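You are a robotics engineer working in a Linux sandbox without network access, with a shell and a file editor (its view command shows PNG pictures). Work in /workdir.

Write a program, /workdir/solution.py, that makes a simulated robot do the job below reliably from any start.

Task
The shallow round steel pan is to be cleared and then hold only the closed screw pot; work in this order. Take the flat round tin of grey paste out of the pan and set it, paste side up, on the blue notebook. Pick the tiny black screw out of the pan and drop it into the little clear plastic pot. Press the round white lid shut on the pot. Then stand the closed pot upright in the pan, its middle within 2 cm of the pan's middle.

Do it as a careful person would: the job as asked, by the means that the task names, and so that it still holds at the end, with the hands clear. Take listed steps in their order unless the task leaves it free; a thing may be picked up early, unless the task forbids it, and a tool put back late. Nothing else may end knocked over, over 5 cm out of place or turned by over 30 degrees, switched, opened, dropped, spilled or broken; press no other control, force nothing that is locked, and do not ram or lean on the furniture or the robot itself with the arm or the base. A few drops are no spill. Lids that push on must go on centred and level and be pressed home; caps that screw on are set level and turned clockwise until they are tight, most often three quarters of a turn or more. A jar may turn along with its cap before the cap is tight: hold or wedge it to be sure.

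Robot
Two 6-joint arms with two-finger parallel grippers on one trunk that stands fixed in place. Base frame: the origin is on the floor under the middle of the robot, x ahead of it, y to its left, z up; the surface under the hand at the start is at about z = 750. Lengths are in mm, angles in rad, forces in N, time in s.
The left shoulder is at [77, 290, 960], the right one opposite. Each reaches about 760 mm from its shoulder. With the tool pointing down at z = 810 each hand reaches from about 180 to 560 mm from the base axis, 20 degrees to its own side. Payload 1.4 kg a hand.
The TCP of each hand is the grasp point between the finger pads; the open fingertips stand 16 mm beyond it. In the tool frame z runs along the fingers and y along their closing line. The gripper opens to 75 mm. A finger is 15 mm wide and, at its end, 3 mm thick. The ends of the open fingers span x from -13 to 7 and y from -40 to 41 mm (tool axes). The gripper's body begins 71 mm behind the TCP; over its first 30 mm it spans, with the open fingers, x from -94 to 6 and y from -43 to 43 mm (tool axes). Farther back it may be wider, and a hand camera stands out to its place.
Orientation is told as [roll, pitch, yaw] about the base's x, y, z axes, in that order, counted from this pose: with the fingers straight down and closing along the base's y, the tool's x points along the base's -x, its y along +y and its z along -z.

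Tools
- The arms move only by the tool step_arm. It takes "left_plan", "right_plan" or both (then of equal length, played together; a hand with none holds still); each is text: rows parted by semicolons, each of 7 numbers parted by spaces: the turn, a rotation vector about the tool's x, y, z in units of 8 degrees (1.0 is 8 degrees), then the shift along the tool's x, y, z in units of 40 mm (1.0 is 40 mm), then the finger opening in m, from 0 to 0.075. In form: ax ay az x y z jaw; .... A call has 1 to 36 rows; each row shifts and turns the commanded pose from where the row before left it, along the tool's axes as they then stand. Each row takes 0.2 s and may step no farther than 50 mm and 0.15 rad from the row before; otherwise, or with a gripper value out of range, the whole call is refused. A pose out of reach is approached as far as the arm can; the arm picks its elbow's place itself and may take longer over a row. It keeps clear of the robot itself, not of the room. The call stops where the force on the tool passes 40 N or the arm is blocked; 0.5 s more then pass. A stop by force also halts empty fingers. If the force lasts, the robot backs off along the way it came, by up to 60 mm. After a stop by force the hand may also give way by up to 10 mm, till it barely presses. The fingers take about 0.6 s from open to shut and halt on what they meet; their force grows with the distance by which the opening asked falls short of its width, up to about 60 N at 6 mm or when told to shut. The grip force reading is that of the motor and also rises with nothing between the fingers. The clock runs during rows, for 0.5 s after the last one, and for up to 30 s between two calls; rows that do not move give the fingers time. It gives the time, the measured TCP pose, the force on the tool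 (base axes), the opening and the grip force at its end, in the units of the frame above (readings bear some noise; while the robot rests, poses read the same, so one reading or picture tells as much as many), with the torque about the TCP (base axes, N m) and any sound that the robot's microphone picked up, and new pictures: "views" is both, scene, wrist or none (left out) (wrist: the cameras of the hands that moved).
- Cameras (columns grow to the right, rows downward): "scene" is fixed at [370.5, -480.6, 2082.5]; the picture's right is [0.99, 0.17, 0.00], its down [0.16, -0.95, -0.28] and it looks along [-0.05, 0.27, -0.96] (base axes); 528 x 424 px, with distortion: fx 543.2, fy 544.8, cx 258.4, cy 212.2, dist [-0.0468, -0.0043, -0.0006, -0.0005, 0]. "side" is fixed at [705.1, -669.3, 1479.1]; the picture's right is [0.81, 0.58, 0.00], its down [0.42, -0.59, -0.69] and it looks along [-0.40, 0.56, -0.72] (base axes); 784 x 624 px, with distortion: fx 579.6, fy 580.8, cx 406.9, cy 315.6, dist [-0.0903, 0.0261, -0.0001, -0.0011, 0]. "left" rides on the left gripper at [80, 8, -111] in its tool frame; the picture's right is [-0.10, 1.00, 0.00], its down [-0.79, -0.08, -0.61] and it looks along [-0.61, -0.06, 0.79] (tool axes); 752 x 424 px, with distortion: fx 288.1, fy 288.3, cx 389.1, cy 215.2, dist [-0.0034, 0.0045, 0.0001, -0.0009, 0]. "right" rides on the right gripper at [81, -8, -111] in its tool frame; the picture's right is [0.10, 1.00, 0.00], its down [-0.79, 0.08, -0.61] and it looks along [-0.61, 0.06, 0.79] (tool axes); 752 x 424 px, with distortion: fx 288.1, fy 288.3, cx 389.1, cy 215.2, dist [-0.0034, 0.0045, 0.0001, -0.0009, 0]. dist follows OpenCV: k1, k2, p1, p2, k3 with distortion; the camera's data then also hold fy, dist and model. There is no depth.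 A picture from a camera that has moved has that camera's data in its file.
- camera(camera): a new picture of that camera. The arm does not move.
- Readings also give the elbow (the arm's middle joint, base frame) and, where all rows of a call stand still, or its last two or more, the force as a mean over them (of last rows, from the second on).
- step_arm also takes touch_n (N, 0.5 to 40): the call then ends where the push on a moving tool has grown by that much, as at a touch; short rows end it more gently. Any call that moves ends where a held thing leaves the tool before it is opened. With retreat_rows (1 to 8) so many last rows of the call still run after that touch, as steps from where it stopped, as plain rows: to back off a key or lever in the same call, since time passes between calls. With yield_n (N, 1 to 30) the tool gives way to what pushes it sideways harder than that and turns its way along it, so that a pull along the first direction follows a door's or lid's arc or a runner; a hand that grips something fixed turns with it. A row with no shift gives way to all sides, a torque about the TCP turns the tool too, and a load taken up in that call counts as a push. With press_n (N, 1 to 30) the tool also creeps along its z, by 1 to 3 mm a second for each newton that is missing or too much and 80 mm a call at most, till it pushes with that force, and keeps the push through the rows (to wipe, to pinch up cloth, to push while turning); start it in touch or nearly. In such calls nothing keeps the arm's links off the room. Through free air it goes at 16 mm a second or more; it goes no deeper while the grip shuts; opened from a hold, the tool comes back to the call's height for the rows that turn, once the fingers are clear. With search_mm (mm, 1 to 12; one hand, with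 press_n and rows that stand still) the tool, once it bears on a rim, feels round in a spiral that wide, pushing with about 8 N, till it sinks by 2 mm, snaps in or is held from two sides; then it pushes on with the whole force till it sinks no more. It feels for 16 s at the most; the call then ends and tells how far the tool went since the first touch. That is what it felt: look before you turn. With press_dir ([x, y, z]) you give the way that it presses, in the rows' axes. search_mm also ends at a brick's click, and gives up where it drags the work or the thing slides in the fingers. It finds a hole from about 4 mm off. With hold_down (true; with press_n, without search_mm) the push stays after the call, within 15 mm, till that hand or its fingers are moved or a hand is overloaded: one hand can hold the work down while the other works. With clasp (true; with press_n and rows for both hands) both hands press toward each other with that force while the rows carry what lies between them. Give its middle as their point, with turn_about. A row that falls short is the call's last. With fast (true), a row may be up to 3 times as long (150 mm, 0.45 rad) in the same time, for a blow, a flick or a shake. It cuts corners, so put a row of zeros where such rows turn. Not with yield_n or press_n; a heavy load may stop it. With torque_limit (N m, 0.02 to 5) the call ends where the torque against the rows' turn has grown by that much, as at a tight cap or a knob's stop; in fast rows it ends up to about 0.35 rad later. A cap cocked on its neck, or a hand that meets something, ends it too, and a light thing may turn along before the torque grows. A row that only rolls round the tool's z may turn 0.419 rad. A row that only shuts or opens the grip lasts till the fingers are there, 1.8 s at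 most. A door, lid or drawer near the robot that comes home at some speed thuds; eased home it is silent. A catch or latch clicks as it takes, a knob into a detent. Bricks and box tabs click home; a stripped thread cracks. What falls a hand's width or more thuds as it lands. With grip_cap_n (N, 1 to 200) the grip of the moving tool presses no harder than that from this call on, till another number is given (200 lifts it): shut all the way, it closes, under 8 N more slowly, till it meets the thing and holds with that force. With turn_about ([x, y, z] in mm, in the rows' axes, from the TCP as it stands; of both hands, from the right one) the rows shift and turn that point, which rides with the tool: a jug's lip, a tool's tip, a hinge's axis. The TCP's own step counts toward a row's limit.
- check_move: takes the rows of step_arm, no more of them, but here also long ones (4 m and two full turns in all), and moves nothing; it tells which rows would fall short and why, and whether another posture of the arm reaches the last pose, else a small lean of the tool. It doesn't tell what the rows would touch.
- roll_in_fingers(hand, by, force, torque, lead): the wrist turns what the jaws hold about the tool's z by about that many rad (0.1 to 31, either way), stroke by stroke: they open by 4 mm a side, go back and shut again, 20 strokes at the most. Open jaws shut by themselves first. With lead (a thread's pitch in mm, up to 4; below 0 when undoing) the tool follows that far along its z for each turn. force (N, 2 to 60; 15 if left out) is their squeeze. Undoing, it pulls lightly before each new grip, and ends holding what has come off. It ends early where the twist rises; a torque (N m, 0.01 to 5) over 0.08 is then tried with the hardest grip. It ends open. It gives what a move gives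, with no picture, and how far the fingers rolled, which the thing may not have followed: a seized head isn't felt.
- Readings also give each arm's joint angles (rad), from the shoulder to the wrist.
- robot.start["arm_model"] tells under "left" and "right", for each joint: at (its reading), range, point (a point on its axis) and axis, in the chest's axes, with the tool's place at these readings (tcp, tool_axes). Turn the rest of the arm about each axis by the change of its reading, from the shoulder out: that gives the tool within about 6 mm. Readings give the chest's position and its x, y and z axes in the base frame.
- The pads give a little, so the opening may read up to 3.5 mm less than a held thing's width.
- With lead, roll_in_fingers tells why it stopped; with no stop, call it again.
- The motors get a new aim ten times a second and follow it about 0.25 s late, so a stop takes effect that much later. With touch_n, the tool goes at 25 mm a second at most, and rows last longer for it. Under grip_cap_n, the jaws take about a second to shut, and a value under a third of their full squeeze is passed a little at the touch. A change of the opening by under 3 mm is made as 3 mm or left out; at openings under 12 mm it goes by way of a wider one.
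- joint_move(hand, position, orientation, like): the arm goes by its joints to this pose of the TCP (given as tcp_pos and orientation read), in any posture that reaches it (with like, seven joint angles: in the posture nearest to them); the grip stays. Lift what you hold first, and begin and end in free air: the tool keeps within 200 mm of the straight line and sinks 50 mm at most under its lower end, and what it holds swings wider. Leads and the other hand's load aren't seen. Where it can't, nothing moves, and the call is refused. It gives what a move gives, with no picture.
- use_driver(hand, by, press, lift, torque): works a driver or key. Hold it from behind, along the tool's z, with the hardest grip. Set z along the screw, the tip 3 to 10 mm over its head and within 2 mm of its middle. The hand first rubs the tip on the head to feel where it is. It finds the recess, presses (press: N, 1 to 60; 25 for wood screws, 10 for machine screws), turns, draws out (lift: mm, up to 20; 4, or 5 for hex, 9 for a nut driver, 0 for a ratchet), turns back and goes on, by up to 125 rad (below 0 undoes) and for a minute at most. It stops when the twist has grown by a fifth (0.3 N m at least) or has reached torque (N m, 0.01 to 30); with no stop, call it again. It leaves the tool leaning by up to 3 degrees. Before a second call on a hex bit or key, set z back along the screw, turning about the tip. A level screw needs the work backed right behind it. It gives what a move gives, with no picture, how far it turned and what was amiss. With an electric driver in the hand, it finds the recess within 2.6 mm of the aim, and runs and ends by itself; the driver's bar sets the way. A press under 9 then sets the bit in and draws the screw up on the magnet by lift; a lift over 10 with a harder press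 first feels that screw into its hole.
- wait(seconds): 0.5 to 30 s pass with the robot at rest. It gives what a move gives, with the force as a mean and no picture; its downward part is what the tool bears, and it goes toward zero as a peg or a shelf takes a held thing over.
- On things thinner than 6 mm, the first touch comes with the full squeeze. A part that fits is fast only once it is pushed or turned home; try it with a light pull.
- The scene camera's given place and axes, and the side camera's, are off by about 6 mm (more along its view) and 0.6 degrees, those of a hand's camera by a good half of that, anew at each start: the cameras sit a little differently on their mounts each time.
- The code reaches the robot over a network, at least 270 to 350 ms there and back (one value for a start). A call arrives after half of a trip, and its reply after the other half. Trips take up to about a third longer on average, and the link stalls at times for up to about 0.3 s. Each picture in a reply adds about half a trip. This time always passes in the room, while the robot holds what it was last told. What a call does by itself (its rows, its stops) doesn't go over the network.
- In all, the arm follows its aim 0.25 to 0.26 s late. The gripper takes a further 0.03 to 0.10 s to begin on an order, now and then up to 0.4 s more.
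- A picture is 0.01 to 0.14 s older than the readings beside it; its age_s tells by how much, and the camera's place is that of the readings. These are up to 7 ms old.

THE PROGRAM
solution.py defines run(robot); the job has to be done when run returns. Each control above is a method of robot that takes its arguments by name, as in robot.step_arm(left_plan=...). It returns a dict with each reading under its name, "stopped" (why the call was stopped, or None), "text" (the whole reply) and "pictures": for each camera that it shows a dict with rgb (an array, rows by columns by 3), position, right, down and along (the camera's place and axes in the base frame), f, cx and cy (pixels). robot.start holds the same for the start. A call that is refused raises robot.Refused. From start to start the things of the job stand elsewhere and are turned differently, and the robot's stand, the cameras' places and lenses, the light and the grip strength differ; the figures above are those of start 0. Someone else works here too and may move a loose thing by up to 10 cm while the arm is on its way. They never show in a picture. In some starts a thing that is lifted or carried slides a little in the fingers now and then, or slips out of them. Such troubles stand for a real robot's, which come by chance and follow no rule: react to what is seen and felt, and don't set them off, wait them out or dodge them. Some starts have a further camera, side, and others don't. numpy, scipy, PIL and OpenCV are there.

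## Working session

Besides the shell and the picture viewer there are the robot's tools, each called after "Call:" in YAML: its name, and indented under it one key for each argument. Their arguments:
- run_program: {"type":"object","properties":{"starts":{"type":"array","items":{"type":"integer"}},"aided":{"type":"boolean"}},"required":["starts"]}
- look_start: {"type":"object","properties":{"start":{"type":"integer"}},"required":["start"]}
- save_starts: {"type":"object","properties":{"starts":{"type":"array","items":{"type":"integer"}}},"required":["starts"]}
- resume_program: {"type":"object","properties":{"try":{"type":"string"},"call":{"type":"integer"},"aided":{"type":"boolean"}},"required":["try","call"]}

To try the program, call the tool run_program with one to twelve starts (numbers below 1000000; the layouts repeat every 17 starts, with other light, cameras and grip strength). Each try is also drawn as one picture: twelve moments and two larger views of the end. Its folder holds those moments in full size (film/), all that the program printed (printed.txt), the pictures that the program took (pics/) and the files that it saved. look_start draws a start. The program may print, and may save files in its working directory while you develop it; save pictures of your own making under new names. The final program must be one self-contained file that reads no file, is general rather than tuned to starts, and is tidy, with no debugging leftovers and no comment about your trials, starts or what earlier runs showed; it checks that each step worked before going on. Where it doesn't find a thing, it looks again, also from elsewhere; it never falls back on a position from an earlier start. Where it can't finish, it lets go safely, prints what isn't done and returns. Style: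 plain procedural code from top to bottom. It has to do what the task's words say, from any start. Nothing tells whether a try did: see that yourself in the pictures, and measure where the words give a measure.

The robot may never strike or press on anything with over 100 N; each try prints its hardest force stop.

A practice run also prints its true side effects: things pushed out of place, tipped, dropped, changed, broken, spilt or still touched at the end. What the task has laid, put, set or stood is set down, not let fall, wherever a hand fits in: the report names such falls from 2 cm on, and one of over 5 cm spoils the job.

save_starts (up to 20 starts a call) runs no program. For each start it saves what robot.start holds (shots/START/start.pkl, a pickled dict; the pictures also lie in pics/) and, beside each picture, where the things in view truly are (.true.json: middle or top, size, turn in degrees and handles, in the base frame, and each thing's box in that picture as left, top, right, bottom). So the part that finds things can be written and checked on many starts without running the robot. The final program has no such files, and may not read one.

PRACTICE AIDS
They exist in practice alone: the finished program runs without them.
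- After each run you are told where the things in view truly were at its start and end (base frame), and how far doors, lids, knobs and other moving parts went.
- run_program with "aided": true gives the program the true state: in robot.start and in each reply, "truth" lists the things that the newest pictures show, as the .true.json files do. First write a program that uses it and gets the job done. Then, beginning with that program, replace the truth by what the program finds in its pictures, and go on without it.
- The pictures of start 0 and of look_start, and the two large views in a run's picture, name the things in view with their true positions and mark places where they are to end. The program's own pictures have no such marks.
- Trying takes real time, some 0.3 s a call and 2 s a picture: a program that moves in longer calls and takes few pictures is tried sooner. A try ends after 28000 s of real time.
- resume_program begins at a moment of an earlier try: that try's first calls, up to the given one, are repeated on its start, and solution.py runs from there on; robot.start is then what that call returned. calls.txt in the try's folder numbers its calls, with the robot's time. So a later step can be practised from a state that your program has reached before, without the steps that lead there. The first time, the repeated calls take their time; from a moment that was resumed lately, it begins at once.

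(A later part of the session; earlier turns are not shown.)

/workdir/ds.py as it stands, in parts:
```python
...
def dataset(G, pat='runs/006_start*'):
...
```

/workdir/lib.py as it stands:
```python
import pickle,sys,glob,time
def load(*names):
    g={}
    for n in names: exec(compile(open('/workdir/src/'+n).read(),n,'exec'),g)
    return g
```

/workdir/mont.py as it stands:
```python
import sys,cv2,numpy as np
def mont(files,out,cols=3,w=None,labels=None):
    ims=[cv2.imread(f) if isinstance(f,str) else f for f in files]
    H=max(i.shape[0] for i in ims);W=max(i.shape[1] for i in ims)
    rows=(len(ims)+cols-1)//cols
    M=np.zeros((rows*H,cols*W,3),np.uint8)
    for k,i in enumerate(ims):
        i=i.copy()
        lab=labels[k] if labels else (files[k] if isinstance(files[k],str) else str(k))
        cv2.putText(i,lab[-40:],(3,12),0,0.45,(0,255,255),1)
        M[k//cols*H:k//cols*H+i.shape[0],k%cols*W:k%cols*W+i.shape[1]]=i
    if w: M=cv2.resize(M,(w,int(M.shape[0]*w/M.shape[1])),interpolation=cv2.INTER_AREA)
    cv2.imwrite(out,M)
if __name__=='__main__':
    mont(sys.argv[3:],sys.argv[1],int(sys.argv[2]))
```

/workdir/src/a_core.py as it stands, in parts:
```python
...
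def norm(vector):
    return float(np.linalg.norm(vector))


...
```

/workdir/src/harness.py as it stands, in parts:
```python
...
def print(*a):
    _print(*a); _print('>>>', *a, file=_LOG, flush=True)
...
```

Call:
run_program:
  starts: [130,131,132,133,134,135,136,137]
  aided: true

```text
start 130: the program ran to its end; ended at 496 s after 181 calls; force stops 0; side effects: none; picture: runs/018_start130/film.png
truly, at the start (base frame, mm): thermal paste tin middle [450.0, 3.0, 766.0], turned 90.0 degrees; notebook middle [330.0, -229.0, 756.0], turned 6.0 degrees; screw pot middle [437.0, 193.0, 761.0], turned -119.0 degrees; parts dish top [450.0, 20.0, 760.0], turned 90.0 degrees; screw pot lid middle [370.0, 140.0, 754.0], turned 90.0 degrees; steel parts dish middle [450.0, 20.0, 766.0], turned 90.0 degrees; paste spreader middle [610.0, -83.0, 754.0], turned 94.0 degrees
truly, at the end (base frame, mm): thermal paste tin middle [334.0, -228.0, 769.0], turned 44.0 degrees; notebook middle [330.0, -229.0, 756.0], turned 6.0 degrees; cover screw middle [404.0, 224.0, 756.0], turned 27.0 degrees; screw pot middle [406.0, 222.0, 761.0], turned 132.0 degrees; parts dish top [450.0, 20.0, 761.0], turned 90.0 degrees; screw pot lid middle [453.0, 190.0, 769.0], turned -15.0 degrees; cleaning cloth middle [615.0, -342.0, 751.0], its own corners [[695.0, -381.0, 751.0], [693.0, -381.0, 752.0], [535.0, -377.0, 752.0], [536.0, -378.0, 751.0]], 54% lying open; test button middle [640.0, 562.0, 785.0], slid to -0.0 (shut 0.0, open 2.0); drive tester middle [625.0, 625.0, 768.0], turned 90.0 degrees; erase button middle [664.0, 562.0, 785.0], slid to -0.0 (shut 0.0, open 2.0); charger lead middle [671.0, 448.0, 753.0]
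truly, parts that move: test button slides from 0 (shut) to 2 (open) mm: -0 at the start, -0 to -0 on the way, -0 at the end; erase button slides from 0 (shut) to 2 (open) mm: -0 at the start, -0 to -0 on the way, -0 at the end
While setting the tin on the notebook: injected drop of the tin.
While dropping the screw into the pot: injected drop of the screw.
While pressing the lid shut: injected drop of the lid.
While pressing the lid shut: the lid is not in the fingers.
While pressing the lid shut: the lid is not in the fingers.
While pressing the lid shut: the lid is not in the fingers.
While pressing the lid shut: the lid is not in the fingers.
Not done: pressing the lid shut, standing the pot in the pan.
cpu 34

start 131: the program ran to its end; ended at 504 s after 189 calls; force stops 0; side effects: none; picture: runs/018_start131/film.png
truly, at the start (base frame, mm): thermal paste tin middle [450.0, 53.0, 766.0], turned 90.0 degrees; notebook middle [367.0, -164.0, 756.0], turned 50.0 degrees; screw pot middle [471.0, 331.0, 761.0], turned -144.0 degrees; parts dish top [450.0, 70.0, 760.0], turned 90.0 degrees; screw pot lid middle [370.0, 190.0, 754.0], turned 90.0 degrees; steel parts dish middle [450.0, 70.0, 766.0], turned 90.0 degrees; cleaning cloth middle [615.0, -292.0, 751.0], its own corners [[695.0, -331.0, 751.0], [694.0, -331.0, 752.0], [535.0, -327.0, 752.0], [536.0, -328.0, 751.0]], 54% lying open; laptop charging plug middle [685.0, 289.0, 755.0], turned -180.0 degrees; paste spreader middle [610.0, -32.0, 754.0], turned 94.0 degrees
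truly, at the end (base frame, mm): thermal paste tin middle [371.0, -160.0, 769.0], turned 50.0 degrees; notebook middle [367.0, -164.0, 756.0], turned 50.0 degrees; cover screw middle [477.0, 304.0, 752.0], turned 117.0 degrees; screw pot middle [471.0, 331.0, 761.0], turned -144.0 degrees; parts dish top [450.0, 70.0, 761.0], turned 90.0 degrees; screw pot lid middle [370.0, 190.0, 754.0], turned 90.0 degrees; cleaning cloth middle [615.0, -292.0, 751.0], its own corners [[695.0, -331.0, 751.0], [694.0, -331.0, 752.0], [535.0, -327.0, 752.0], [536.0, -328.0, 751.0]], 54% lying open
truly, parts that move: test button slides from 0 (shut) to 2 (open) mm: -0 at the start, -0 to -0 on the way, -0 at the end; erase button slides from 0 (shut) to 2 (open) mm: -0 at the start, -0 to -0 on the way, -0 at the end
While setting the tin on the notebook: injected drop of the tin.
   [call 42 t=103.1] row 9 (right hand): the held thing left the tool
While setting the tin on the notebook: the right arm stopped: stopped in row 9 (right hand): the held thing left the tool; the commanded pose is now the measured one.
While dropping the screw into the pot: injected drop of the screw.
While dropping the screw into the pot: the screw is not in the fingers.
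While dropping the screw into the pot: the screw is not in the fingers.
While dropping the screw into the pot: the screw is not in the fingers.
While dropping the screw into the pot: the screw is not in the fingers.
Not done: dropping the screw into the pot, pressing the lid shut, standing the pot in the pan.
cpu 36

start 132: the program ran to its end; ended at 498 s after 174 calls; force stops 0; side effects: none; picture: runs/018_start132/film.png
truly, at the start (base frame, mm): thermal paste tin middle [400.0, 53.0, 766.0], turned 90.0 degrees; notebook middle [340.0, -134.0, 756.0], turned -101.0 degrees; screw pot middle [468.0, 189.0, 761.0], turned -120.0 degrees; parts dish top [400.0, 70.0, 760.0], turned 90.0 degrees; screw pot lid middle [320.0, 190.0, 754.0], turned 90.0 degrees; steel parts dish middle [400.0, 70.0, 766.0], turned 90.0 degrees; paste spreader middle [560.0, -32.0, 754.0], turned 94.0 degrees; laptop charging plug middle [635.0, 289.0, 755.0], turned -180.0 degrees; cleaning cloth middle [565.0, -292.0, 751.0], its own corners [[645.0, -331.0, 751.0], [644.0, -331.0, 752.0], [485.0, -327.0, 752.0], [486.0, -328.0, 751.0]], 54% lying open
truly, at the end (base frame, mm): thermal paste tin middle [339.0, -137.0, 769.0], turned 9.0 degrees; notebook middle [340.0, -134.0, 756.0], turned -101.0 degrees; cover screw middle [449.0, 144.0, 752.0], turned 99.0 degrees; screw pot middle [468.0, 189.0, 761.0], turned -120.0 degrees; parts dish top [400.0, 70.0, 761.0], turned 90.0 degrees; screw pot lid middle [320.0, 190.0, 754.0], turned 90.0 degrees; cleaning cloth middle [565.0, -292.0, 751.0], its own corners [[645.0, -331.0, 751.0], [644.0, -331.0, 752.0], [485.0, -327.0, 752.0], [486.0, -328.0, 751.0]], 54% lying open; test button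 middle [590.0, 612.0, 785.0], slid to -0.0 (shut 0.0, open 2.0); charger lead middle [620.0, 499.0, 753.0]; steel parts dish middle [400.0, 70.0, 766.0], turned 90.0 degrees; erase button middle [614.0, 612.0, 785.0], slid to -0.0 (shut 0.0, open 2.0); laptop charging plug middle [635.0, 289.0, 755.0], turned -180.0 degrees; drive tester middle [575.0, 675.0, 768.0], turned 90.0 degrees
truly, parts that move: test button slides from 0 (shut) to 2 (open) mm: -0 at the start, -0 to -0 on the way, -0 at the end; erase button slides from 0 (shut) to 2 (open) mm: -0 at the start, -0 to -0 on the way, -0 at the end
While setting the tin on the notebook: injected drop of the tin.
While dropping the screw into the pot: injected drop of the screw.
While dropping the screw into the pot: the screw is not in the fingers.
While dropping the screw into the pot: the screw is not in the fingers.
While dropping the screw into the pot: the screw is not in the fingers.
While dropping the screw into the pot: the screw is not in the fingers.
Not done: dropping the screw into the pot, pressing the lid shut, standing the pot in the pan.
cpu 34

start 133: the program ran to its end; ended at 533 s after 209 calls; force stops 0; side effects: none; picture: runs/018_start133/film.png
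truly, at the start (base frame, mm): thermal paste tin middle [450.0, 3.0, 766.0], turned 90.0 degrees; notebook middle [370.0, -266.0, 756.0], turned -59.0 degrees; screw pot middle [497.0, 162.0, 761.0], turned 106.0 degrees; parts dish top [450.0, 20.0, 760.0], turned 90.0 degrees; screw pot lid middle [370.0, 140.0, 754.0], turned 90.0 degrees; steel parts dish middle [450.0, 20.0, 766.0], turned 90.0 degrees; paste spreader middle [610.0, -82.0, 754.0], turned 94.0 degrees; laptop charging plug middle [685.0, 239.0, 755.0], turned -180.0 degrees; cleaning cloth middle [615.0, -342.0, 751.0], its own corners [[695.0, -381.0, 751.0], [694.0, -381.0, 752.0], [535.0, -377.0, 752.0], [536.0, -378.0, 751.0]], 54% lying open
truly, at the end (base frame, mm): thermal paste tin middle [371.0, -267.0, 769.0], turned 31.0 degrees; notebook middle [370.0, -266.0, 756.0], turned -59.0 degrees; cover screw middle [404.0, 146.0, 756.0], turned 178.0 degrees; screw pot middle [405.0, 143.0, 761.0], turned 103.0 degrees; parts dish top [450.0, 20.0, 761.0], turned 90.0 degrees; screw pot lid middle [371.0, 180.0, 754.0], turned 137.0 degrees; cleaning cloth middle [615.0, -342.0, 751.0], its own corners [[695.0, -381.0, 751.0], [694.0, -381.0, 752.0], [535.0, -377.0, 752.0], [536.0, -378.0, 751.0]], 54% lying open
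truly, parts that move: test button slides from 0 (shut) to 2 (open) mm: -0 at the start, -0 to -0 on the way, -0 at the end
While setting the tin on the notebook: injected drop of the tin.
While dropping the screw into the pot: injected drop of the screw.
While pressing the lid shut: injected drop of the lid.
   [call 162 t=413.5] row 9 (left hand): the held thing left the tool
While pressing the lid shut: the left arm stopped: stopped in row 9 (left hand): the held thing left the tool; the commanded pose is now the measured one.
While pressing the lid shut: the lid is not in the fingers.
While pressing the lid shut: the lid is not in the fingers.
While pressing the lid shut: the lid is not in the fingers.
Not done: pressing the lid shut, standing the pot in the pan.
cpu 38

start 134: the program ran to its end; ended at 679 s after 264 calls; force stops 0; side effects: none; picture: runs/018_start134/film.png
truly, at the start (base frame, mm): thermal paste tin middle [400.0, 3.0, 766.0], turned 90.0 degrees; notebook middle [400.0, -195.0, 757.0], turned 104.0 degrees; screw pot middle [464.0, 245.0, 761.0], turned 114.0 degrees; parts dish top [400.0, 20.0, 760.0], turned 90.0 degrees; screw pot lid middle [320.0, 140.0, 754.0], turned 90.0 degrees; steel parts dish middle [400.0, 20.0, 766.0], turned 90.0 degrees; paste spreader middle [560.0, -82.0, 754.0], turned 94.0 degrees; laptop charging plug middle [635.0, 239.0, 755.0], turned -180.0 degrees; cleaning cloth middle [565.0, -342.0, 751.0], its own corners [[645.0, -381.0, 751.0], [644.0, -381.0, 752.0], [485.0, -377.0, 752.0], [486.0, -378.0, 751.0]], 54% lying open; charger lead middle [620.0, 449.0, 753.0]
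truly, at the end (base frame, mm): thermal paste tin middle [399.0, -192.0, 769.0], turned 8.0 degrees; notebook middle [400.0, -195.0, 757.0], turned 104.0 degrees; screw pot middle [402.0, 23.0, 771.0], turned 153.0 degrees; parts dish top [402.0, 22.0, 761.0], turned 94.0 degrees; test button middle [590.0, 562.0, 785.0], slid to -0.0 (shut 0.0, open 2.0); cleaning cloth middle [565.0, -342.0, 751.0], its own corners [[645.0, -381.0, 751.0], [644.0, -381.0, 752.0], [485.0, -377.0, 752.0], [486.0, -378.0, 751.0]], 54% lying open; charger lead middle [620.0, 449.0, 753.0]; erase button middle [614.0, 562.0, 785.0], slid to -0.0 (shut 0.0, open 2.0); drive tester middle [575.0, 625.0, 768.0], turned 90.0 degrees; laptop charging plug middle [635.0, 239.0, 755.0], turned -180.0 degrees
truly, parts that move: test button slides from 0 (shut) to 2 (open) mm: -0 at the start, -0 to -0 on the way, -0 at the end; erase button slides from 0 (shut) to 2 (open) mm: -0 at the start, -0 to -0 on the way, -0 at the end
While setting the tin on the notebook: injected drop of the tin.
While dropping the screw into the pot: injected drop of the screw.
While pressing the lid shut: injected drop of the lid.
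   [call 172 t=450.3] the left tool went since the first touch: [6.3, -0.5, -15.6] | row 10 (left hand): it sank and bears again, or is held from two sides
While pressing the lid shut: the lid does not sink over the pot's mouth.
   [call 221 t=562.8] the left tool went since the first touch: [-1.4, 0.2, 0.3] | heard: snap | row 10 (left hand): it sank and bears again, or is held from two sides
While standing the pot in the pan: injected drop of the shut pot.
The job is done.
cpu 51

start 135: the program ran to its end; ended at 690 s after 265 calls; force stops 0; side effects: paste tin tipped; picture: runs/018_start135/film.png
truly, at the start (base frame, mm): thermal paste tin middle [500.0, 3.0, 766.0], turned 90.0 degrees; notebook middle [364.0, -145.0, 756.0], turned -82.0 degrees; screw pot middle [527.0, 300.0, 761.0], turned 109.0 degrees; parts dish top [500.0, 20.0, 760.0], turned 90.0 degrees; screw pot lid middle [420.0, 140.0, 754.0], turned 90.0 degrees; steel parts dish middle [500.0, 20.0, 766.0], turned 90.0 degrees; cleaning cloth middle [665.0, -342.0, 751.0], its own corners [[745.0, -381.0, 751.0], [743.0, -381.0, 752.0], [585.0, -377.0, 752.0], [586.0, -378.0, 751.0]], 54% lying open
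truly, at the end (base frame, mm): thermal paste tin middle [462.0, -37.0, 771.0], turned 137.0 degrees; notebook middle [364.0, -145.0, 756.0], turned -82.0 degrees; cover screw middle [500.0, 38.0, 762.0], turned 90.0 degrees; screw pot middle [527.0, 300.0, 761.0], turned 109.0 degrees; parts dish top [500.0, 20.0, 760.0], turned 90.0 degrees; screw pot lid middle [420.0, 140.0, 754.0], turned 90.0 degrees
truly, parts that move: test button slides from 0 (shut) to 2 (open) mm: -0 at the start, -0 to -0 on the way, -0 at the end; erase button slides from 0 (shut) to 2 (open) mm: -0 at the start, -0 to -0 on the way, -0 at the end
While setting the tin on the notebook: injected drop of the tin.
While setting the tin on the notebook: the tin is not to be seen.
While setting the tin on the notebook: the tin is not to be seen.
While setting the tin on the notebook: the tin is not to be seen.
While setting the tin on the notebook: the tin is not to be seen.
Not done: setting the tin on the notebook, dropping the screw into the pot, pressing the lid shut, standing the pot in the pan.
cpu 56

start 136: the program ran to its end; ended at 510 s after 190 calls; force stops 0; side effects: none; picture: runs/018_start136/film.png
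truly, at the start (base frame, mm): thermal paste tin middle [450.0, -47.0, 766.0], turned 90.0 degrees; notebook middle [377.0, -351.0, 756.0], turned -63.0 degrees; screw pot middle [487.0, 154.0, 761.0], turned 17.0 degrees; parts dish top [450.0, -30.0, 760.0], turned 90.0 degrees; screw pot lid middle [370.0, 90.0, 754.0], turned 90.0 degrees; steel parts dish middle [450.0, -30.0, 766.0], turned 90.0 degrees; paste spreader middle [610.0, -133.0, 754.0], turned 94.0 degrees; laptop charging plug middle [685.0, 189.0, 755.0], turned -180.0 degrees; cleaning cloth middle [615.0, -392.0, 751.0], its own corners [[695.0, -431.0, 751.0], [693.0, -431.0, 752.0], [535.0, -427.0, 752.0], [536.0, -428.0, 751.0]], 54% lying open; charger lead middle [671.0, 398.0, 753.0]
truly, at the end (base frame, mm): thermal paste tin middle [382.0, -351.0, 769.0], turned 17.0 degrees; notebook middle [377.0, -351.0, 756.0], turned -63.0 degrees; cover screw middle [490.0, 152.0, 756.0], turned -89.0 degrees; screw pot middle [486.0, 153.0, 761.0], turned 16.0 degrees; parts dish top [450.0, -30.0, 761.0], turned 90.0 degrees; cleaning cloth middle [615.0, -392.0, 751.0], its own corners [[695.0, -431.0, 751.0], [693.0, -431.0, 752.0], [535.0, -427.0, 752.0], [536.0, -428.0, 751.0]], 54% lying open; test button middle [640.0, 512.0, 785.0], slid to -0.0 (shut 0.0, open 2.0); drive tester middle [625.0, 575.0, 768.0], turned 90.0 degrees; erase button middle [664.0, 512.0, 785.0], slid to -0.0 (shut 0.0, open 2.0)
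truly, parts that move: test button slides from 0 (shut) to 2 (open) mm: -0 at the start, -0 to -0 on the way, -0 at the end; erase button slides from 0 (shut) to 2 (open) mm: -0 at the start, -0 to -0 on the way, -0 at the end
While setting the tin on the notebook: injected drop of the tin.
While dropping the screw into the pot: injected drop of the screw.
While pressing the lid shut: injected drop of the lid.
While pressing the lid shut: the lid is not in the fingers.
While pressing the lid shut: the lid is not in the fingers.
While pressing the lid shut: the lid is not in the fingers.
While pressing the lid shut: the lid is not in the fingers.
Not done: pressing the lid shut, standing the pot in the pan.
cpu 33

start 137: the program ran to its end; ended at 467 s after 178 calls; force stops 0; side effects: none; picture: runs/018_start137/film.png
truly, at the start (base frame, mm): thermal paste tin middle [400.0, -47.0, 766.0], turned 90.0 degrees; notebook middle [306.0, -187.0, 756.0], turned 92.0 degrees; cover screw middle [400.0, -12.0, 762.0], turned 90.0 degrees; screw pot middle [381.0, 141.0, 761.0], turned -68.0 degrees; parts dish top [400.0, -30.0, 760.0], turned 90.0 degrees; steel parts dish middle [400.0, -30.0, 766.0], turned 90.0 degrees; screw pot lid middle [320.0, 90.0, 754.0], turned 90.0 degrees; paste spreader middle [560.0, -133.0, 754.0], turned 94.0 degrees; laptop charging plug middle [635.0, 189.0, 755.0], turned -180.0 degrees; charger lead middle [621.0, 398.0, 753.0]; test button middle [590.0, 512.0, 785.0], slid to -0.0 (shut 0.0, open 2.0); cleaning cloth middle [565.0, -392.0, 751.0], its own corners [[645.0, -431.0, 751.0], [643.0, -431.0, 752.0], [485.0, -427.0, 752.0], [486.0, -428.0, 751.0]], 54% lying open; DVD drive middle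 [718.0, -65.0, 764.0], turned 94.0 degrees; laptop bottom cover middle [728.0, -54.0, 756.0], turned 90.0 degrees
truly, at the end (base frame, mm): thermal paste tin middle [303.0, -181.0, 769.0], turned 55.0 degrees; notebook middle [306.0, -187.0, 756.0], turned 92.0 degrees; cover screw middle [396.0, 4.0, 762.0], turned -72.0 degrees; screw pot middle [381.0, 141.0, 761.0], turned -68.0 degrees; parts dish top [400.0, -30.0, 761.0], turned 91.0 degrees; cleaning cloth middle [565.0, -392.0, 751.0], its own corners [[645.0, -431.0, 751.0], [643.0, -431.0, 752.0], [485.0, -427.0, 752.0], [486.0, -428.0, 751.0]], 54% lying open; screw pot lid middle [320.0, 90.0, 754.0], turned 90.0 degrees; charger lead middle [621.0, 398.0, 753.0]
truly, parts that move: test button slides from 0 (shut) to 2 (open) mm: -0 at the start, -0 to -0 on the way, -0 at the end; erase button slides from 0 (shut) to 2 (open) mm: -0 at the start, -0 to -0 on the way, -0 at the end
While setting the tin on the notebook: injected drop of the tin.
   [call 39 t=104.8] row 7 (right hand): the held thing left the tool
While setting the tin on the notebook: the right arm stopped: stopped in row 7 (right hand): the held thing left the tool; the commanded pose is now the measured one.
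While dropping the screw into the pot: injected drop of the screw.
While dropping the screw into the pot: the screw is not in the fingers.
While dropping the screw into the pot: the screw is not in the fingers.
While dropping the screw into the pot: the screw is not in the fingers.
While dropping the screw into the pot: the screw is not in the fingers.
Not done: dropping the screw into the pot, pressing the lid shut, standing the pot in the pan.
cpu 32
```

```bash
cd /workdir && cat > after.sh <<'EOF'
#!/bin/bash
# after.sh RUN pattern n : n lines of the full trace after a pattern
grep -m1 -A$3 "$2" /workdir/runs/$1/trace.txt | sed -e 's/  */ /g' -e 's/ [0-9]*\/[0-9]* \(0\.[0-9]*\) tips/ \1/' -e 's/come_over\/visit/over/' -e 's/touch_down/td/' -e 's/move_tin/T/' -e 's/pot_screw/S/' -e 's/shut_pot/L/' -e 's/stand_pot/P/' -e 's/ lean / l/' -e 's/ gap / g/' -e 's/find_screw\/lookouts\/visit/find/' -e 's/ foot / f/' | cut -c1-150
EOF
chmod +x after.sh; for s in 131 132 137; do echo == $s; ./after.sh 018_start$s "drop of screw" 34 | grep -v "^ pot\|^ pan"; done
```

```text
== 131
>>> INJECTED drop of screw at [487.8 317.1 793.5] f 0.87
>>> While dropping the screw into the pot: injected drop of the screw.
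 96 l S/find 0.86 [484.8 322.1 824.3] l4 g22.0 | screw[477, 304, 752]/0
 98 l S/find 0.94 [517.4 317.6 819.8] l6 g22.0 |
 spot n2 43 f760 -> [463.6 104.5] s0.01
 spot n2 12 f753 -> [477.5 330.2] s0.02
100 l S/find 0.93 [499. 390.2 818.1] l3 g22.0 |
 spot n3 43 f760 -> [463.8 104.6] s0.01
 spot n3 12 f753 -> [462.2 327.3] s0.02
102 l S/find 0.92 [504.4 244.5 817.8] l3 g22.0 |
 spot n4 43 f760 -> [463.9 104.5] s0.01
 spot n4 12 f753 -> [461.8 331.6] s0.03
 spot n4 80 f750 -> [545.1 315.6] s0.19
104 l S/visit 0.96 [544. 318.3 823.1] l12 g22.0 |
106 l S/visit 0.96 [545.9 315.5 788.5] l12 g22.0 |
108 l S/settle 0.96 [547.1 315.5 759.2] l12 g22.0 |
110 l S/settle 0.97 [542.8 315.3 755.6] l10 g22.0 |
112 l S/settle 0.97 [545. 315.4 755.4] l11 g22.0 |
114 l S/td 0.97 [546.9 315.5 749.8] l11 g22.0 |
>>> While dropping the screw into the pot: the screw is not in the fingers.
121 l S/find 0.97 [547.9 316.7 819. ] l12 g22.0 |
== 132
>>> INJECTED drop of screw at [470.1 159.4 788.9] f 0.59
>>> While dropping the screw into the pot: injected drop of the screw.
 81 l S/find 0.88 [469.5 155.3 819.3] l3 g22.0 | screw[449, 144, 752]/0
 83 l S/find 0.90 [499.2 150.2 822.1] l3 g22.0 |
 spot n2 43 f760 -> [391. 30.] s0.01
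 spot n2 12 f753 -> [469. 181.4] s-0.00
 85 l S/find 0.91 [507.4 217.6 818.9] l3 g22.0 |
 spot n3 43 f760 -> [391.1 29.8] s0.01
 spot n3 12 f753 -> [471.9 196.8] s0.03
 87 l S/find 0.83 [460.9 92.7 819.7] l3 g22.0 |
 spot n4 43 f760 -> [392.7 28.2] s0.03
 spot n4 12 f753 -> [471.9 196.8] s0.02
 spot n4 80 f750 -> [501.3 203.2] s0.18
 89 l S/visit 0.90 [502.6 196.4 821.2] l3 g22.0 |
 91 l S/visit 0.93 [503. 204.1 788.9] l3 g22.0 |
 93 l S/settle 0.92 [503.1 203.5 758.2] l2 g22.0 |
 95 l S/settle 0.93 [499.2 203.9 755.2] l2 g22.0 |
 97 l S/settle 0.95 [500.9 202.7 755.1] l2 g22.0 |
 99 l S/td 0.95 [503.7 202.3 750.9] l2 g22.0 |
102 l S/td 0.95 [500.9 203.3 750.2] l2 g22.0 |
>>> While dropping the screw into the pot: the screw is not in the fingers.
109 l S/find 0.92 [502. 199.9 816.5] l3 g22.0 |
111 l S/find 0.93 [535. 193.3 823. ] l6 g22.0 |
== 137
>>> INJECTED drop of screw at [391.8 27.8 786. ] f 0.15
>>> While dropping the screw into the pot: injected drop of the screw.
 96 l S/find 0.86 [392.8 27.6 820.3] l3 g22.0 | screw[390, 3, 762]/180
 98 l S/find 0.82 [413.1 7.8 816.5] l6 g22.0 |
 spot n2 43 f760 -> [384.4 0.3] s0.58
100 l S/visit 0.75 [387.4 -0.5 822. ] l3 g22.0 |
102 l S/visit 0.78 [384.9 -0.2 787.7] l3 g22.0 |
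104 l S/settle 0.82 [383.9 0.8 766.9] l3 g22.0 |
106 l S/td 0.85 [384.8 -0.2 759.7] l3 g22.0 |
108 l S/close_on 0.85 [387.1 0.4 759.6] l3 g3.6 | screw[392, 2, 762]/180
>>> While dropping the screw into the pot: the screw is not in the fingers.
114 l S/find 0.89 [386. 1.5 816.2] l3 g22.3 | screw[397, 5, 762]/180
116 l S/find 0.85 [407.1 -17.9 817. ] l6 g22.3 |
 spot n2 43 f760 -> [391.6 2.6] s0.32
118 l S/visit 0.80 [393.1 0.5 821.9] l4 g22.3 |
120 l S/visit 0.83 [391.8 3.4 785.3] l3 g22.3 |
122 l S/settle 0.85 [392.5 1.3 770.2] l3 g22.3 |
124 l S/settle 0.87 [391.4 2.4 768.1] l3 g22.3 |
126 l S/td 0.87 [392.8 1.2 761. ] l3 g22.3 |
128 l S/close_on 0.87 [393.7 2.6 759.7] l3 g3.8 | screw[398, 6, 762]/180
>>> While dropping the screw into the pot: the screw is not in the fingers.
134 l S/find 0.90 [392. 3.5 819. ] l3 g22.3 | screw[397, 5, 762]/180
136 l S/find 0.84 [416.1 -16.8 819.4] l9 g22.3 |
 spot n2 43 f760 -> [391.8 3. ] s0.36
138 l S/visit 0.83 [394.2 1.9 824.3] l4 g22.3 |
140 l S/visit 0.87 [393.8 3.4 788.3] l3 g22.3 |
```

```bash
cd /workdir && for s in 130 133 136; do echo == $s; ./after.sh 018_start$s "drop of lid" 36 | grep -v "^ pan"; done
```

```text
== 130
>>> INJECTED drop of lid at [422.5 173.1 790.8] f 0.58
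>>> While pressing the lid shut: injected drop of the lid.
123 l L/take/over 0.85 [421.9 175.9 818.2] l2 g49.0 | lid[428, 178, 767]/53
 lid 12 f750 -> [425.8 184.6] r0.964 s0.62
126 l L/take/visit 0.87 [426.1 181.7 777. ] l3 g49.0 |
 lid 8 f750 -> [430.9 186.5] r0.980 s0.59
128 l L/take/settle 0.87 [430.4 186. 762.1] l3 g49.0 | screw[435, 194, 756]/90 pot[437, 194, 761]/0
 lid 8 f750 -> [431.7 187.2] r0.988 s0.61
130 l L/take/td 0.87 [430.7 185.4 749.6] l3 g49.0 | pot[438, 195, 761]/0 lid[427, 173, 768]/90
>>> While pressing the lid shut: the lid is not in the fingers.
137 l L/take/over 0.89 [434.4 186.1 819.4] l3 g49.3 | screw[405, 228, 756]/61 pot[408, 227, 761]/0 lid[431, 195, 769]/90
 lid 12 f750 -> [436.1 197.3] r0.942 s0.28
 lid 130 f750 -> [399.1 222.3] r0.961 s0.75
 lid 30 f760 -> [415.2 29.6] r1.003 s0.67
 lid 130 f763 -> [395.8 221.9] r0.893 s0.94
 lid 8 f767 -> [417.4 179.3] r1.013 s0.21
139 l L/take/over 0.86 [398.7 222.8 821.4] l3 g49.3 |
 lid 12 f750 -> [400.9 220.9] r0.966 s0.76
141 l L/take/visit 0.85 [400.6 220.2 775.7] l3 g49.3 | lid[439, 193, 769]/90
 lid 8 f750 -> [402.1 220.7] r0.978 s0.69
143 l L/take/settle 0.85 [401.6 220.5 764.5] l3 g49.3 | lid[439, 193, 768]/90
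 lid 8 f750 -> [402.5 220.5] r0.985 s0.68
145 l L/take/td 0.84 [391.7 221.9 759.3] l0 g49.3 | lid[435, 194, 768]/91
148 l L/take/td 0.83 [401.7 220.7 750.2] l2 g49.3 | lid[453, 190, 769]/90
>>> While pressing the lid shut: the lid is not in the fingers.
155 l L/take/over 0.88 [400.3 218.8 817.6] l3 g49.3 | screw[404, 226, 756]/61 pot[407, 224, 761]/0
 lid 12 f750 -> [399.3 217. ] r0.966 s0.72
157 l L/take/visit 0.86 [399.2 217. 778.2] l3 g49.3 |
 lid 8 f750 -> [401. 217.8] r0.978 s0.68
159 l L/take/settle 0.86 [400.6 217.2 763.8] l3 g49.3 |
 lid 8 f750 -> [401.4 217.6] r0.984 s0.68
161 l L/take/td 0.85 [401.9 216.9 751.9] l3 g49.3 |
>>> While pressing the lid shut: the lid is not in the fingers.
168 l L/take/over 0.89 [402.6 217.9 821.8] l3 g49.3 |
== 133
>>> INJECTED drop of lid at [422.8 130.8 790.3] f 0.44
>>> While pressing the lid shut: injected drop of the lid.
133 l L/take/over 0.90 [420.6 128.5 819.3] l3 g49.0 | screw[409, 143, 756]/60 pot[414, 141, 761]/0 lid[396, 136, 766]/48
 lid 12 f750 -> [409.8 128.1] r0.988 s0.78
136 l L/take/visit 0.79 [409.5 126.3 774.4] l3 g49.0 |
 lid 8 f750 -> [405.8 133. ] r0.976 s0.66
138 l L/take/settle 0.81 [407.5 133.1 763.3] l3 g49.0 |
140 l L/take/settle 0.84 [407.1 133.3 763.3] l3 g49.0 |
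 lid 8 f750 -> [406.5 133.6] r1.022 s0.66
142 l L/take/td 0.82 [406. 133.7 749.4] l3 g49.0 |
144 l L/take/close_on 0.84 [407.8 132.5 749.3] l3 g36.0 | screw[408, 145, 756]/60 pot[411, 144, 761]/0 lid[397, 134, 768]/56
147 l L/over 0.89 [430.9 130.9 789.4] l2 g36.0 | screw[407, 146, 756]/60 pot[410, 144, 761]/0 lid[420, 137, 808]/55
 pot 12 f750 -> [417.9 139.7] r0.995 s1.00
149 l L/seat_lid/settle 0.90 [417.1 138.4 779.4] l2 g36.0 | lid[406, 144, 798]/56
151 l L/seat_lid/settle 0.91 [417.8 138.8 774.5] l2 g36.0 | lid[406, 145, 793]/56
153 l L/seat_lid/settle 0.91 [418.5 140.3 773.6] l2 g36.0 | lid[407, 146, 792]/55
155 l L/seat_lid/settle 0.91 [416.9 140.9 772.6] l2 g36.0 | lid[405, 147, 791]/55
157 l L/seat_lid/settle 0.91 [418.1 140.4 771.9] l2 g36.0 | lid[407, 146, 790]/55
159 l L/seat_lid/settle 0.91 [417.7 139.5 771.9] l2 g36.0 | lid[406, 145, 790]/55
161 l L/seat_lid 0.92 [420.7 138.8 768. ] l3 g36.0 | lid[409, 145, 786]/56
>>> [call 162 t=413.5] row 9 (left hand): the held thing left the tool
 press 12 [422.2 138.8 752.3] [5.5, -2.9, -1.3]
>>> While pressing the lid shut: the left arm stopped: stopped in row 9 (left hand): the held thing left the tool; the commanded pose is now the measu
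168 l L/take/over 0.90 [424. 137.3 826.3] l4 g48.8 | screw[405, 149, 756]/60 pot[407, 147, 761]/0 lid[371, 180, 754]/0
 lid 12 f750 -> [417.7 140.9] r0.969 s0.83
170 l L/take/visit 0.89 [418.5 140.5 774.6] l3 g48.8 |
 lid 8 f750 -> [419.2 140.2] r0.981 s0.68
172 l L/take/settle 0.89 [418.3 140.7 761.2] l2 g48.8 |
 lid 8 f750 -> [419.6 139.9] r0.987 s0.66
174 l L/take/td 0.87 [418.4 140.6 749.6] l2 g48.8 |
>>> While pressing the lid shut: the lid is not in the fingers.
181 l L/take/over 0.91 [416.5 139.6 816.7] l3 g48.5 | screw[405, 148, 756]/60 pot[406, 146, 761]/0
== 136
>>> INJECTED drop of lid at [501. 147.1 787.7] f 0.91
>>> While pressing the lid shut: injected drop of the lid.
138 l L/take/over 0.90 [498.1 146.3 820.7] l6 g49.0 | lid[479, 92, 754]/180
 lid 12 f750 -> [486.5 148.7] r0.962 s0.56
140 l L/take/visit 0.91 [486.2 149.7 774.2] l6 g49.0 |
 lid 8 f750 -> [488. 146.8] r0.975 s0.58
142 l L/take/settle 0.90 [487.6 146.9 763.9] l6 g49.0 |
 lid 8 f750 -> [488.2 146.7] r0.979 s0.57
144 l L/take/td 0.90 [488.3 147.1 751.8] l6 g49.0 |
>>> While pressing the lid shut: the lid is not in the fingers.
151 l L/take/over 0.92 [490.4 145.5 818.9] l6 g49.3 | screw[490, 152, 756]/62 pot[486, 154, 761]/0
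 lid 12 f750 -> [486. 147.3] r0.962 s0.73
153 l L/take/visit 0.92 [487.1 147.6 777.4] l6 g49.3 |
 lid 8 f750 -> [487.2 146.7] r0.972 s0.60
155 l L/take/settle 0.92 [486.7 146.5 764.1] l6 g49.3 |
 lid 8 f750 -> [487.8 146.6] r0.980 s0.57
157 l L/take/td 0.91 [488.6 146.4 751.8] l6 g49.3 |
>>> While pressing the lid shut: the lid is not in the fingers.
164 l L/take/over 0.93 [489.2 147.6 820.9] l6 g49.3 | screw[491, 152, 756]/62 pot[487, 154, 761]/0
 lid 12 f750 -> [486.3 147.4] r0.962 s0.70
166 l L/take/visit 0.93 [485.7 148.3 776.4] l6 g49.3 |
 lid 8 f750 -> [487.6 146.9] r0.974 s0.59
168 l L/take/settle 0.93 [487.8 146.9 764.6] l6 g49.3 |
 lid 8 f750 -> [487.9 146.7] r0.979 s0.58
170 l L/take/td 0.92 [489.2 146.4 751.2] l6 g49.3 |
>>> While pressing the lid shut: the lid is not in the fingers.
177 l L/take/over 0.93 [487. 145.5 821.7] l6 g49.3 | screw[490, 152, 756]/62 pot[486, 153, 761]/0
 lid 12 f750 -> [485.5 146.7] r0.962 s0.73
179 l L/take/visit 0.93 [486.8 146.3 776.5] l6 g49.3 |
 lid 8 f750 -> [486.8 146.2] r0.975 s0.60
181 l L/take/settle 0.93 [486.6 146.4 762.6] l6 g49.3 |
 lid 8 f750 -> [487.3 145.9] r0.981 s0.56
183 l L/take/td 0.92 [488.4 145.8 751.9] l6 g49.3 |
>>> While pressing the lid shut: the lid is not in the fingers.
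>>> Not done: pressing the lid shut, standing the pot in the pan.
>>> cpu 33
```

```bash
cd /workdir && cat > slides.py <<'EOF'
import pickle,numpy as np,glob,sys
from lib import load
G=load('a_core.py')
N={'tin':'thermal paste tin','lid':'screw pot lid','shut pot':'screw pot lid','screw':'cover screw'}
np.set_printoptions(precision=0,suppress=True)
n=0
for d in sorted(sum([glob.glob('runs/'+p) for p in sys.argv[1:]],[])):
    try: start,log,views=pickle.load(open(d+'/log.pkl','rb'))
    except Exception: continue
    prev=None;out=[];n+=1
    for v in views:
        if not v.get('load'): prev=None; continue
        nm=v['load']['thing']['name']
        t=[t for t in log[v['call']][2].get('truth',[]) if t['name']==N[nm]]
        if not t: continue
        pos,rot=v['pose']; rel=np.array(t[0]['centre'])-(pos+G['tip_offset'](rot))
        if prev is not None and v['tag'].split('/')[-1]!='seat_lid' and (abs(rel[2]-prev[0][2])>2.4 or abs(t[0]['tilt']-prev[1])>12): out.append('%s@%d %s dz%.0f tilt%d>%d'%(nm,v['call']+1,v['tag'].split('/')[-1],rel[2]-prev[0][2],prev[1],t[0]['tilt']))
        prev=(rel,t[0]['tilt'])
    if out: print(d[5:],'; '.join(out)[:250])
print(n)
EOF
python3 slides.py '01[3-8]*'
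```

```text
013_start101 lid@25 visit dz-4 tilt0>1
013_start102 lid@26  dz1 tilt1>18
013_start20 lid@20 visit dz-5 tilt0>0
014_start104 lid@22 settle dz3 tilt0>0
015_start105 screw@88 visit dz-3 tilt1>1; screw@114 visit dz3 tilt2>3
015_start107 tin@39 visit dz-7 tilt0>4
016_start101 tin@20 visit dz-5 tilt0>1
016_start110 lid@110 visit dz3 tilt18>44; shut pot@183 visit dz4 tilt0>0
016_start113 lid@80 visit dz-3 tilt0>1; lid@92 shut_pot dz5 tilt1>1
016_start118 tin@44 settle dz-4 tilt1>2; lid@117 shut_pot dz10 tilt0>4
45
```

```bash
cd /workdir && cat > an36.py <<'EOF'
import pickle,cv2,numpy as np,sys
from mont import mont
ims=[];labs=[]
for d,calls in (('018_start137',(76,78,80,82,84,86,88,102,104,106,108,114,124,126,128)),):
    start,log,views=pickle.load(open('runs/%s/log.pkl'%d,'rb'))
    for v in views:
        if v['tag'].startswith('pot_screw/') and v['tag'].split('/')[-1] in ('settle','touch_down','close_on') and v['call']<130:
            im=log[v['call']][2]['pictures'][v['hand']]['rgb'][150:230,340:440,::-1]
            ims.append(cv2.resize(im,None,fx=3.5,fy=3.5,interpolation=cv2.INTER_CUBIC)); labs.append('%d %s'%(v['call']+1,v['tag'][10:]))
mont(ims,'v/a36.png',4,labels=labs)
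t=[t for t in start['truth'] if t['name']=='cover screw']; print(t)
for i in range(105,112): print(i+1,log[i][0],log[i][2].get('left_finger_gap'),log[i][2].get('left_finger_force'),log[i][2].get('left_tcp_pos'),log[i][2].get('stopped'))
EOF
python3 an36.py
```

```text
[{'name': 'cover screw', 'centre': [400.0, -12.0, 762.0], 'size': [5.0, 5.0, 4.0], 'yaw': 90.0, 'tilt': 0, 'foot_top_z': [760.0, 764.0]}]
106 camera None None None None
107 step_arm 3.6 22.6 [390.0, 6.5, 776.9] None
108 camera None None None None
109 step_arm 0.3 54.8 [389.8, 7.3, 806.6] None
110 step_arm 17.4 0.0 [389.7, 6.7, 807.4] None
111 step_arm 17.4 0.1 [388.6, 8.0, 816.3] None
112 step_arm 17.4 0.1 [388.9, 7.7, 833.7] None
```

View /workdir/v/a36.png

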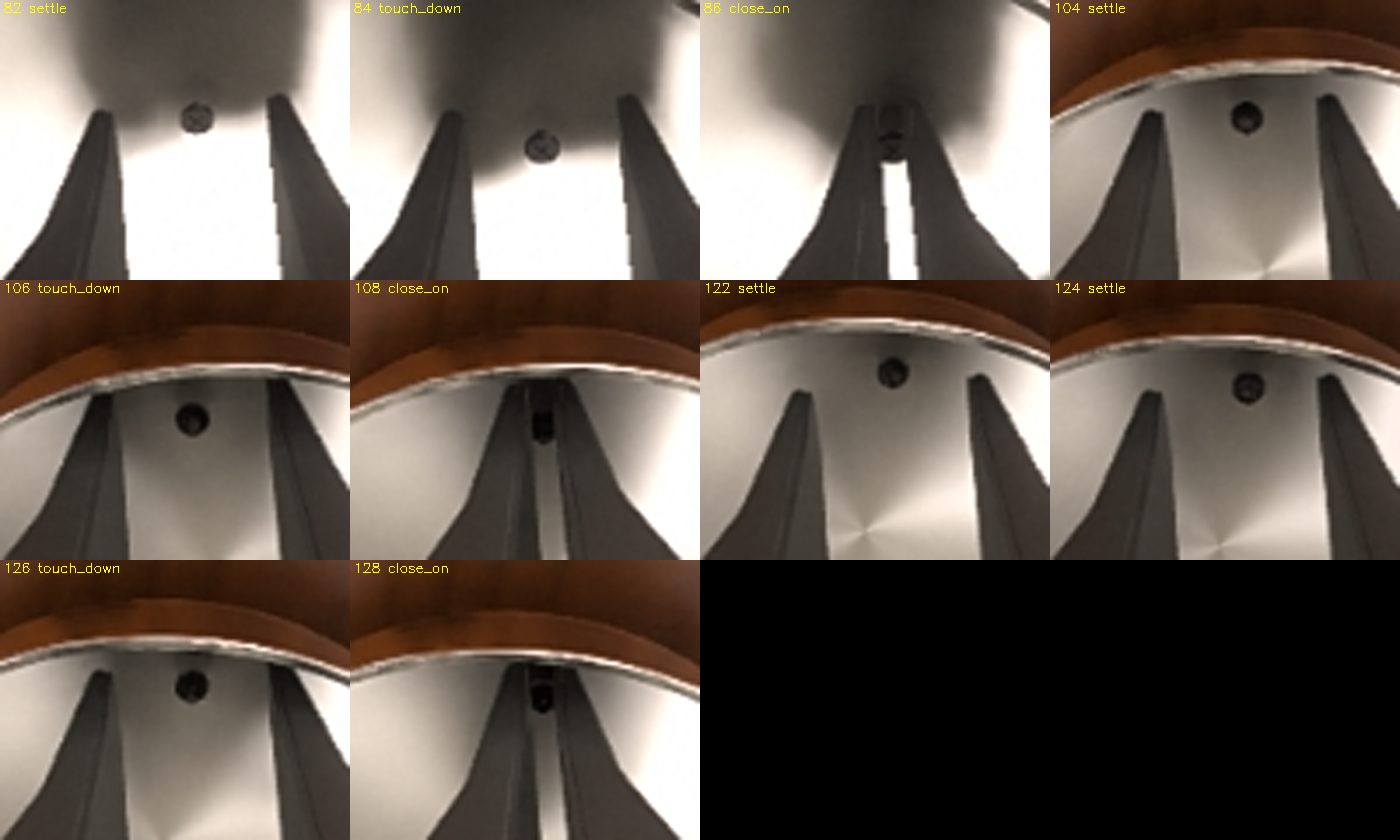

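```bash
cd /workdir && cat > an37.py <<'EOF'
import pickle,numpy as np,sys,cv2
from lib import load
from ds import dataset
from mont import mont
G=load('a_core.py','b_see.py')
ims=[];labs=[]
for p,calls in (('131',(96,98,100,102)),('132',(81,83,85,87))):
    d=dataset(G,'runs/018_start'+p)[0]
    vs=[v for v in d['views'] if v['call']+1 in calls]
    c=vs[0]['pose'][0][:2]
    xs,ys=np.arange(-86,86.1,0.5)+c[0],np.arange(-86,86.1,0.5)+c[1]
    marks=[]
    for v in vs:
        flat,seen=G['from_above'](v,v['rgb'],xs,ys,753)
        ims.append((flat*(0.3+0.7*seen[...,None])).astype(np.uint8)[::-1,::-1,::-1]); labs.append('%s %d'%(p,v['call']+1))
        marks.append(cv2.dilate(G['dark_spots'](v,xs,ys,753),np.ones((3,3))))
    sc=G['blur'](np.sort(marks,0)[-2],1.0)
    ims.append(cv2.cvtColor(np.clip(sc*800,0,255).astype(np.uint8)[::-1,::-1],cv2.COLOR_GRAY2BGR)); labs.append('%.2f'%sc.max())
mont(ims,'v/a37.png',5,labels=labs)
EOF
python3 an37.py
```

```text
(no output)
```

View /workdir/v/a37.png

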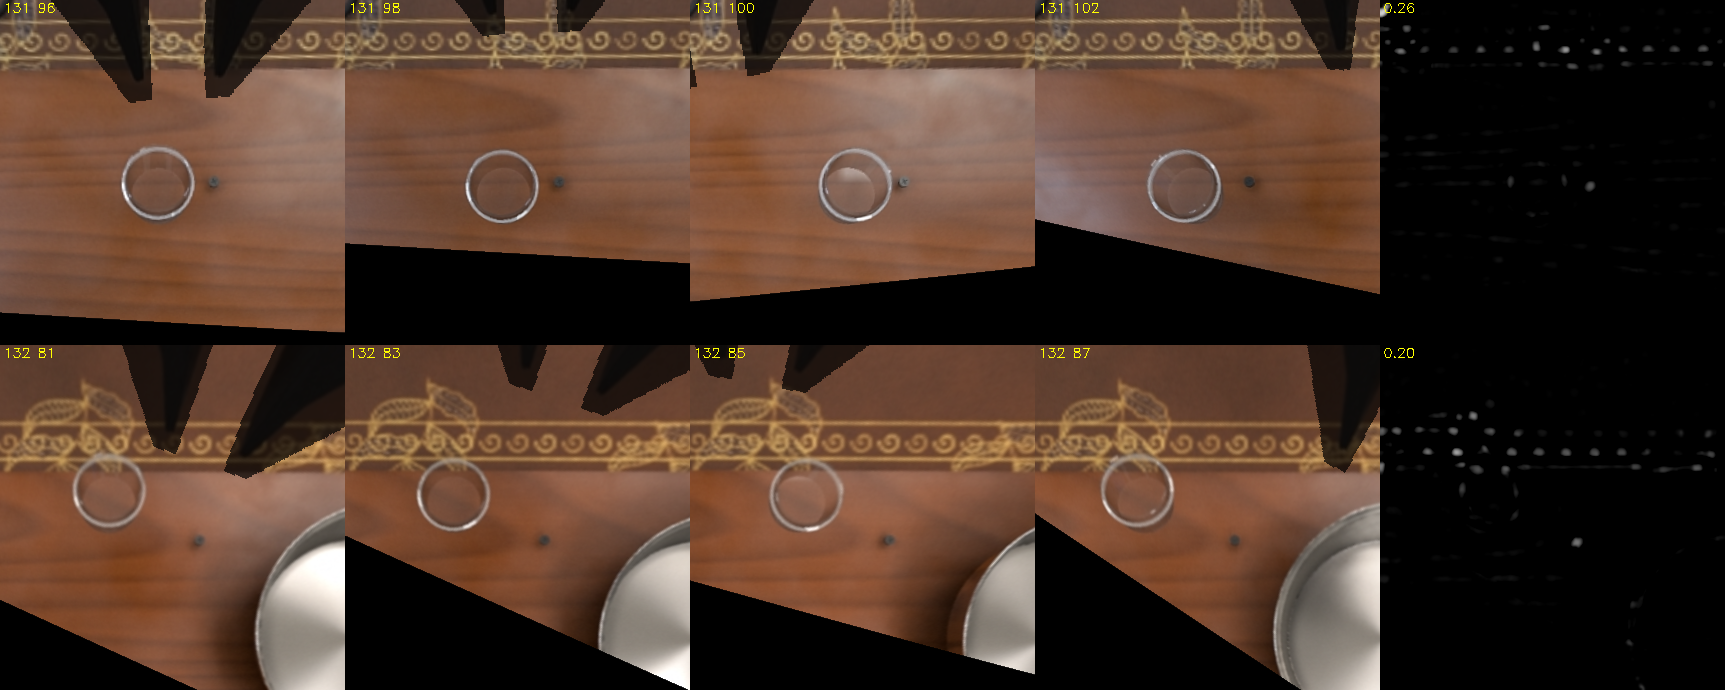

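```bash
cd /workdir && cat > an38.py <<'EOF'
import pickle,cv2,numpy as np,glob
from lib import load
from ds import dataset
G=load('a_core.py','b_see.py')
keep=[]
for p in sorted(glob.glob('runs/01[5-8]_start*')):
    d=dataset(G,p)[0]
    raw=pickle.load(open(p+'/log.pkl','rb'))[2]
    grp=[]
    for v,r in list(zip(d['views'],raw))+[({'tag':''},None)]:
        if v['tag'].startswith('pot_screw/find'): grp.append((v,r))
        elif grp:
            v0,r0=grp[-1]; t=v0['truth']
            if 'cover screw' in t and len(grp)>1:
                off=r0['places']['pan'][:2]-np.array(t['steel parts dish']['centre'][:2])
                s=np.array(t['cover screw']['centre']); pot=np.array(t['screw pot']['centre'])
                kind='pot' if np.linalg.norm((s-pot)[:2])<14 else 'pan' if s[2]>760 and s[2]<766 else 'table'
                keep.append(dict(name=p[5:],kind=kind,screw=s[:2]+off,tilt=t['cover screw']['tilt'],places=r0['places'],views=[{k:v[k] for k in ('rgb','centre','axes','lens','dist','free','tag','call')} for v,r in grp[:4]]))
            grp=[]
pickle.dump(keep,open('/tmp/screws.pkl','wb')); print(len(keep),[sum(k['kind']==n for k in keep) for n in ('pot','pan','table')])
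EOF
python3 an38.py
cat > an39.py <<'EOF'
import pickle,cv2,numpy as np
from lib import load
G=load('a_core.py','b_see.py')
np.set_printoptions(precision=2,suppress=True,linewidth=200)
K=pickle.load(open('/tmp/screws.pkl','rb'))
sh=G['shade']; ds=G['dark_spots']
def mk(kind):
    def shade(view,k):
        if kind=='light': return sh(view,'light')
        if kind=='grey': return -sh(view,'grey')
        r,g,b=cv2.split(view['rgb'].astype(np.float32))
        if kind=='red': return np.log(np.maximum(2*r-b,0)+30)
        if kind=='sum': return sh(view,'light')-sh(view,'grey')
    return shade
def both(view,xs,ys,z):
    G['shade']=mk('light'); a=ds(view,xs,ys,z); G['shade']=mk('grey'); return np.minimum(2*a,ds(view,xs,ys,z))
for kind in ('light','grey','sum','min'):
    G['shade']=mk(kind); G['dark_spots']=both if kind=='min' else ds
    pos=[G['find_spot'](k['views'],k['places']['pot'][:2],12,753)[1] for k in K if k['kind']=='pot']
    neg=[G['find_spot'](k['views'],k['places']['pot'][:2],12,753)[1] for k in K if k['kind']!='pot']
    tab=[G['find_spot'](k['views'],k['screw'],8,750)[1] for k in K if k['kind']=='table']
    fal=[G['find_spot'](k['views'],k['places']['pot'][:2]+[60,0],45,750)[1] for k in K if k['kind']=='pot']
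    print(kind,'pot',np.percentile(pos,[0,5,20,50]),'empty pot',np.percentile(neg,[90,100]),'false on cloth',np.percentile(fal,[50,90,100]),'\n   table',np.array(tab))
EOF
python3 an39.py
```

```text
90 [33, 46, 11]
light pot [0.16 0.2  0.25 0.3 ] empty pot [0.02 0.04] false on cloth [0.06 0.14 0.18] 
   table [0.11 0.   0.   0.   0.14 0.17 0.17 0.17 0.37 0.74 0.71]
grey pot [0.02 0.03 0.05 0.11] empty pot [0.01 0.05] false on cloth [0.02 0.04 0.08] 
   table [0.45 0.   0.   0.   0.39 0.44 0.44 0.43 0.19 0.17 0.13]
sum pot [0.22 0.25 0.35 0.48] empty pot [0.03 0.06] false on cloth [0.07 0.16 0.21] 
   table [0.58 0.   0.   0.   0.57 0.56 0.6  0.58 0.57 0.83 0.82]
min pot [0.   0.02 0.04 0.08] empty pot [0.   0.01] false on cloth [0.   0.03 0.05] 
   table [0.13 0.   0.   0.   0.24 0.23 0.25 0.25 0.19 0.17 0.13]
```

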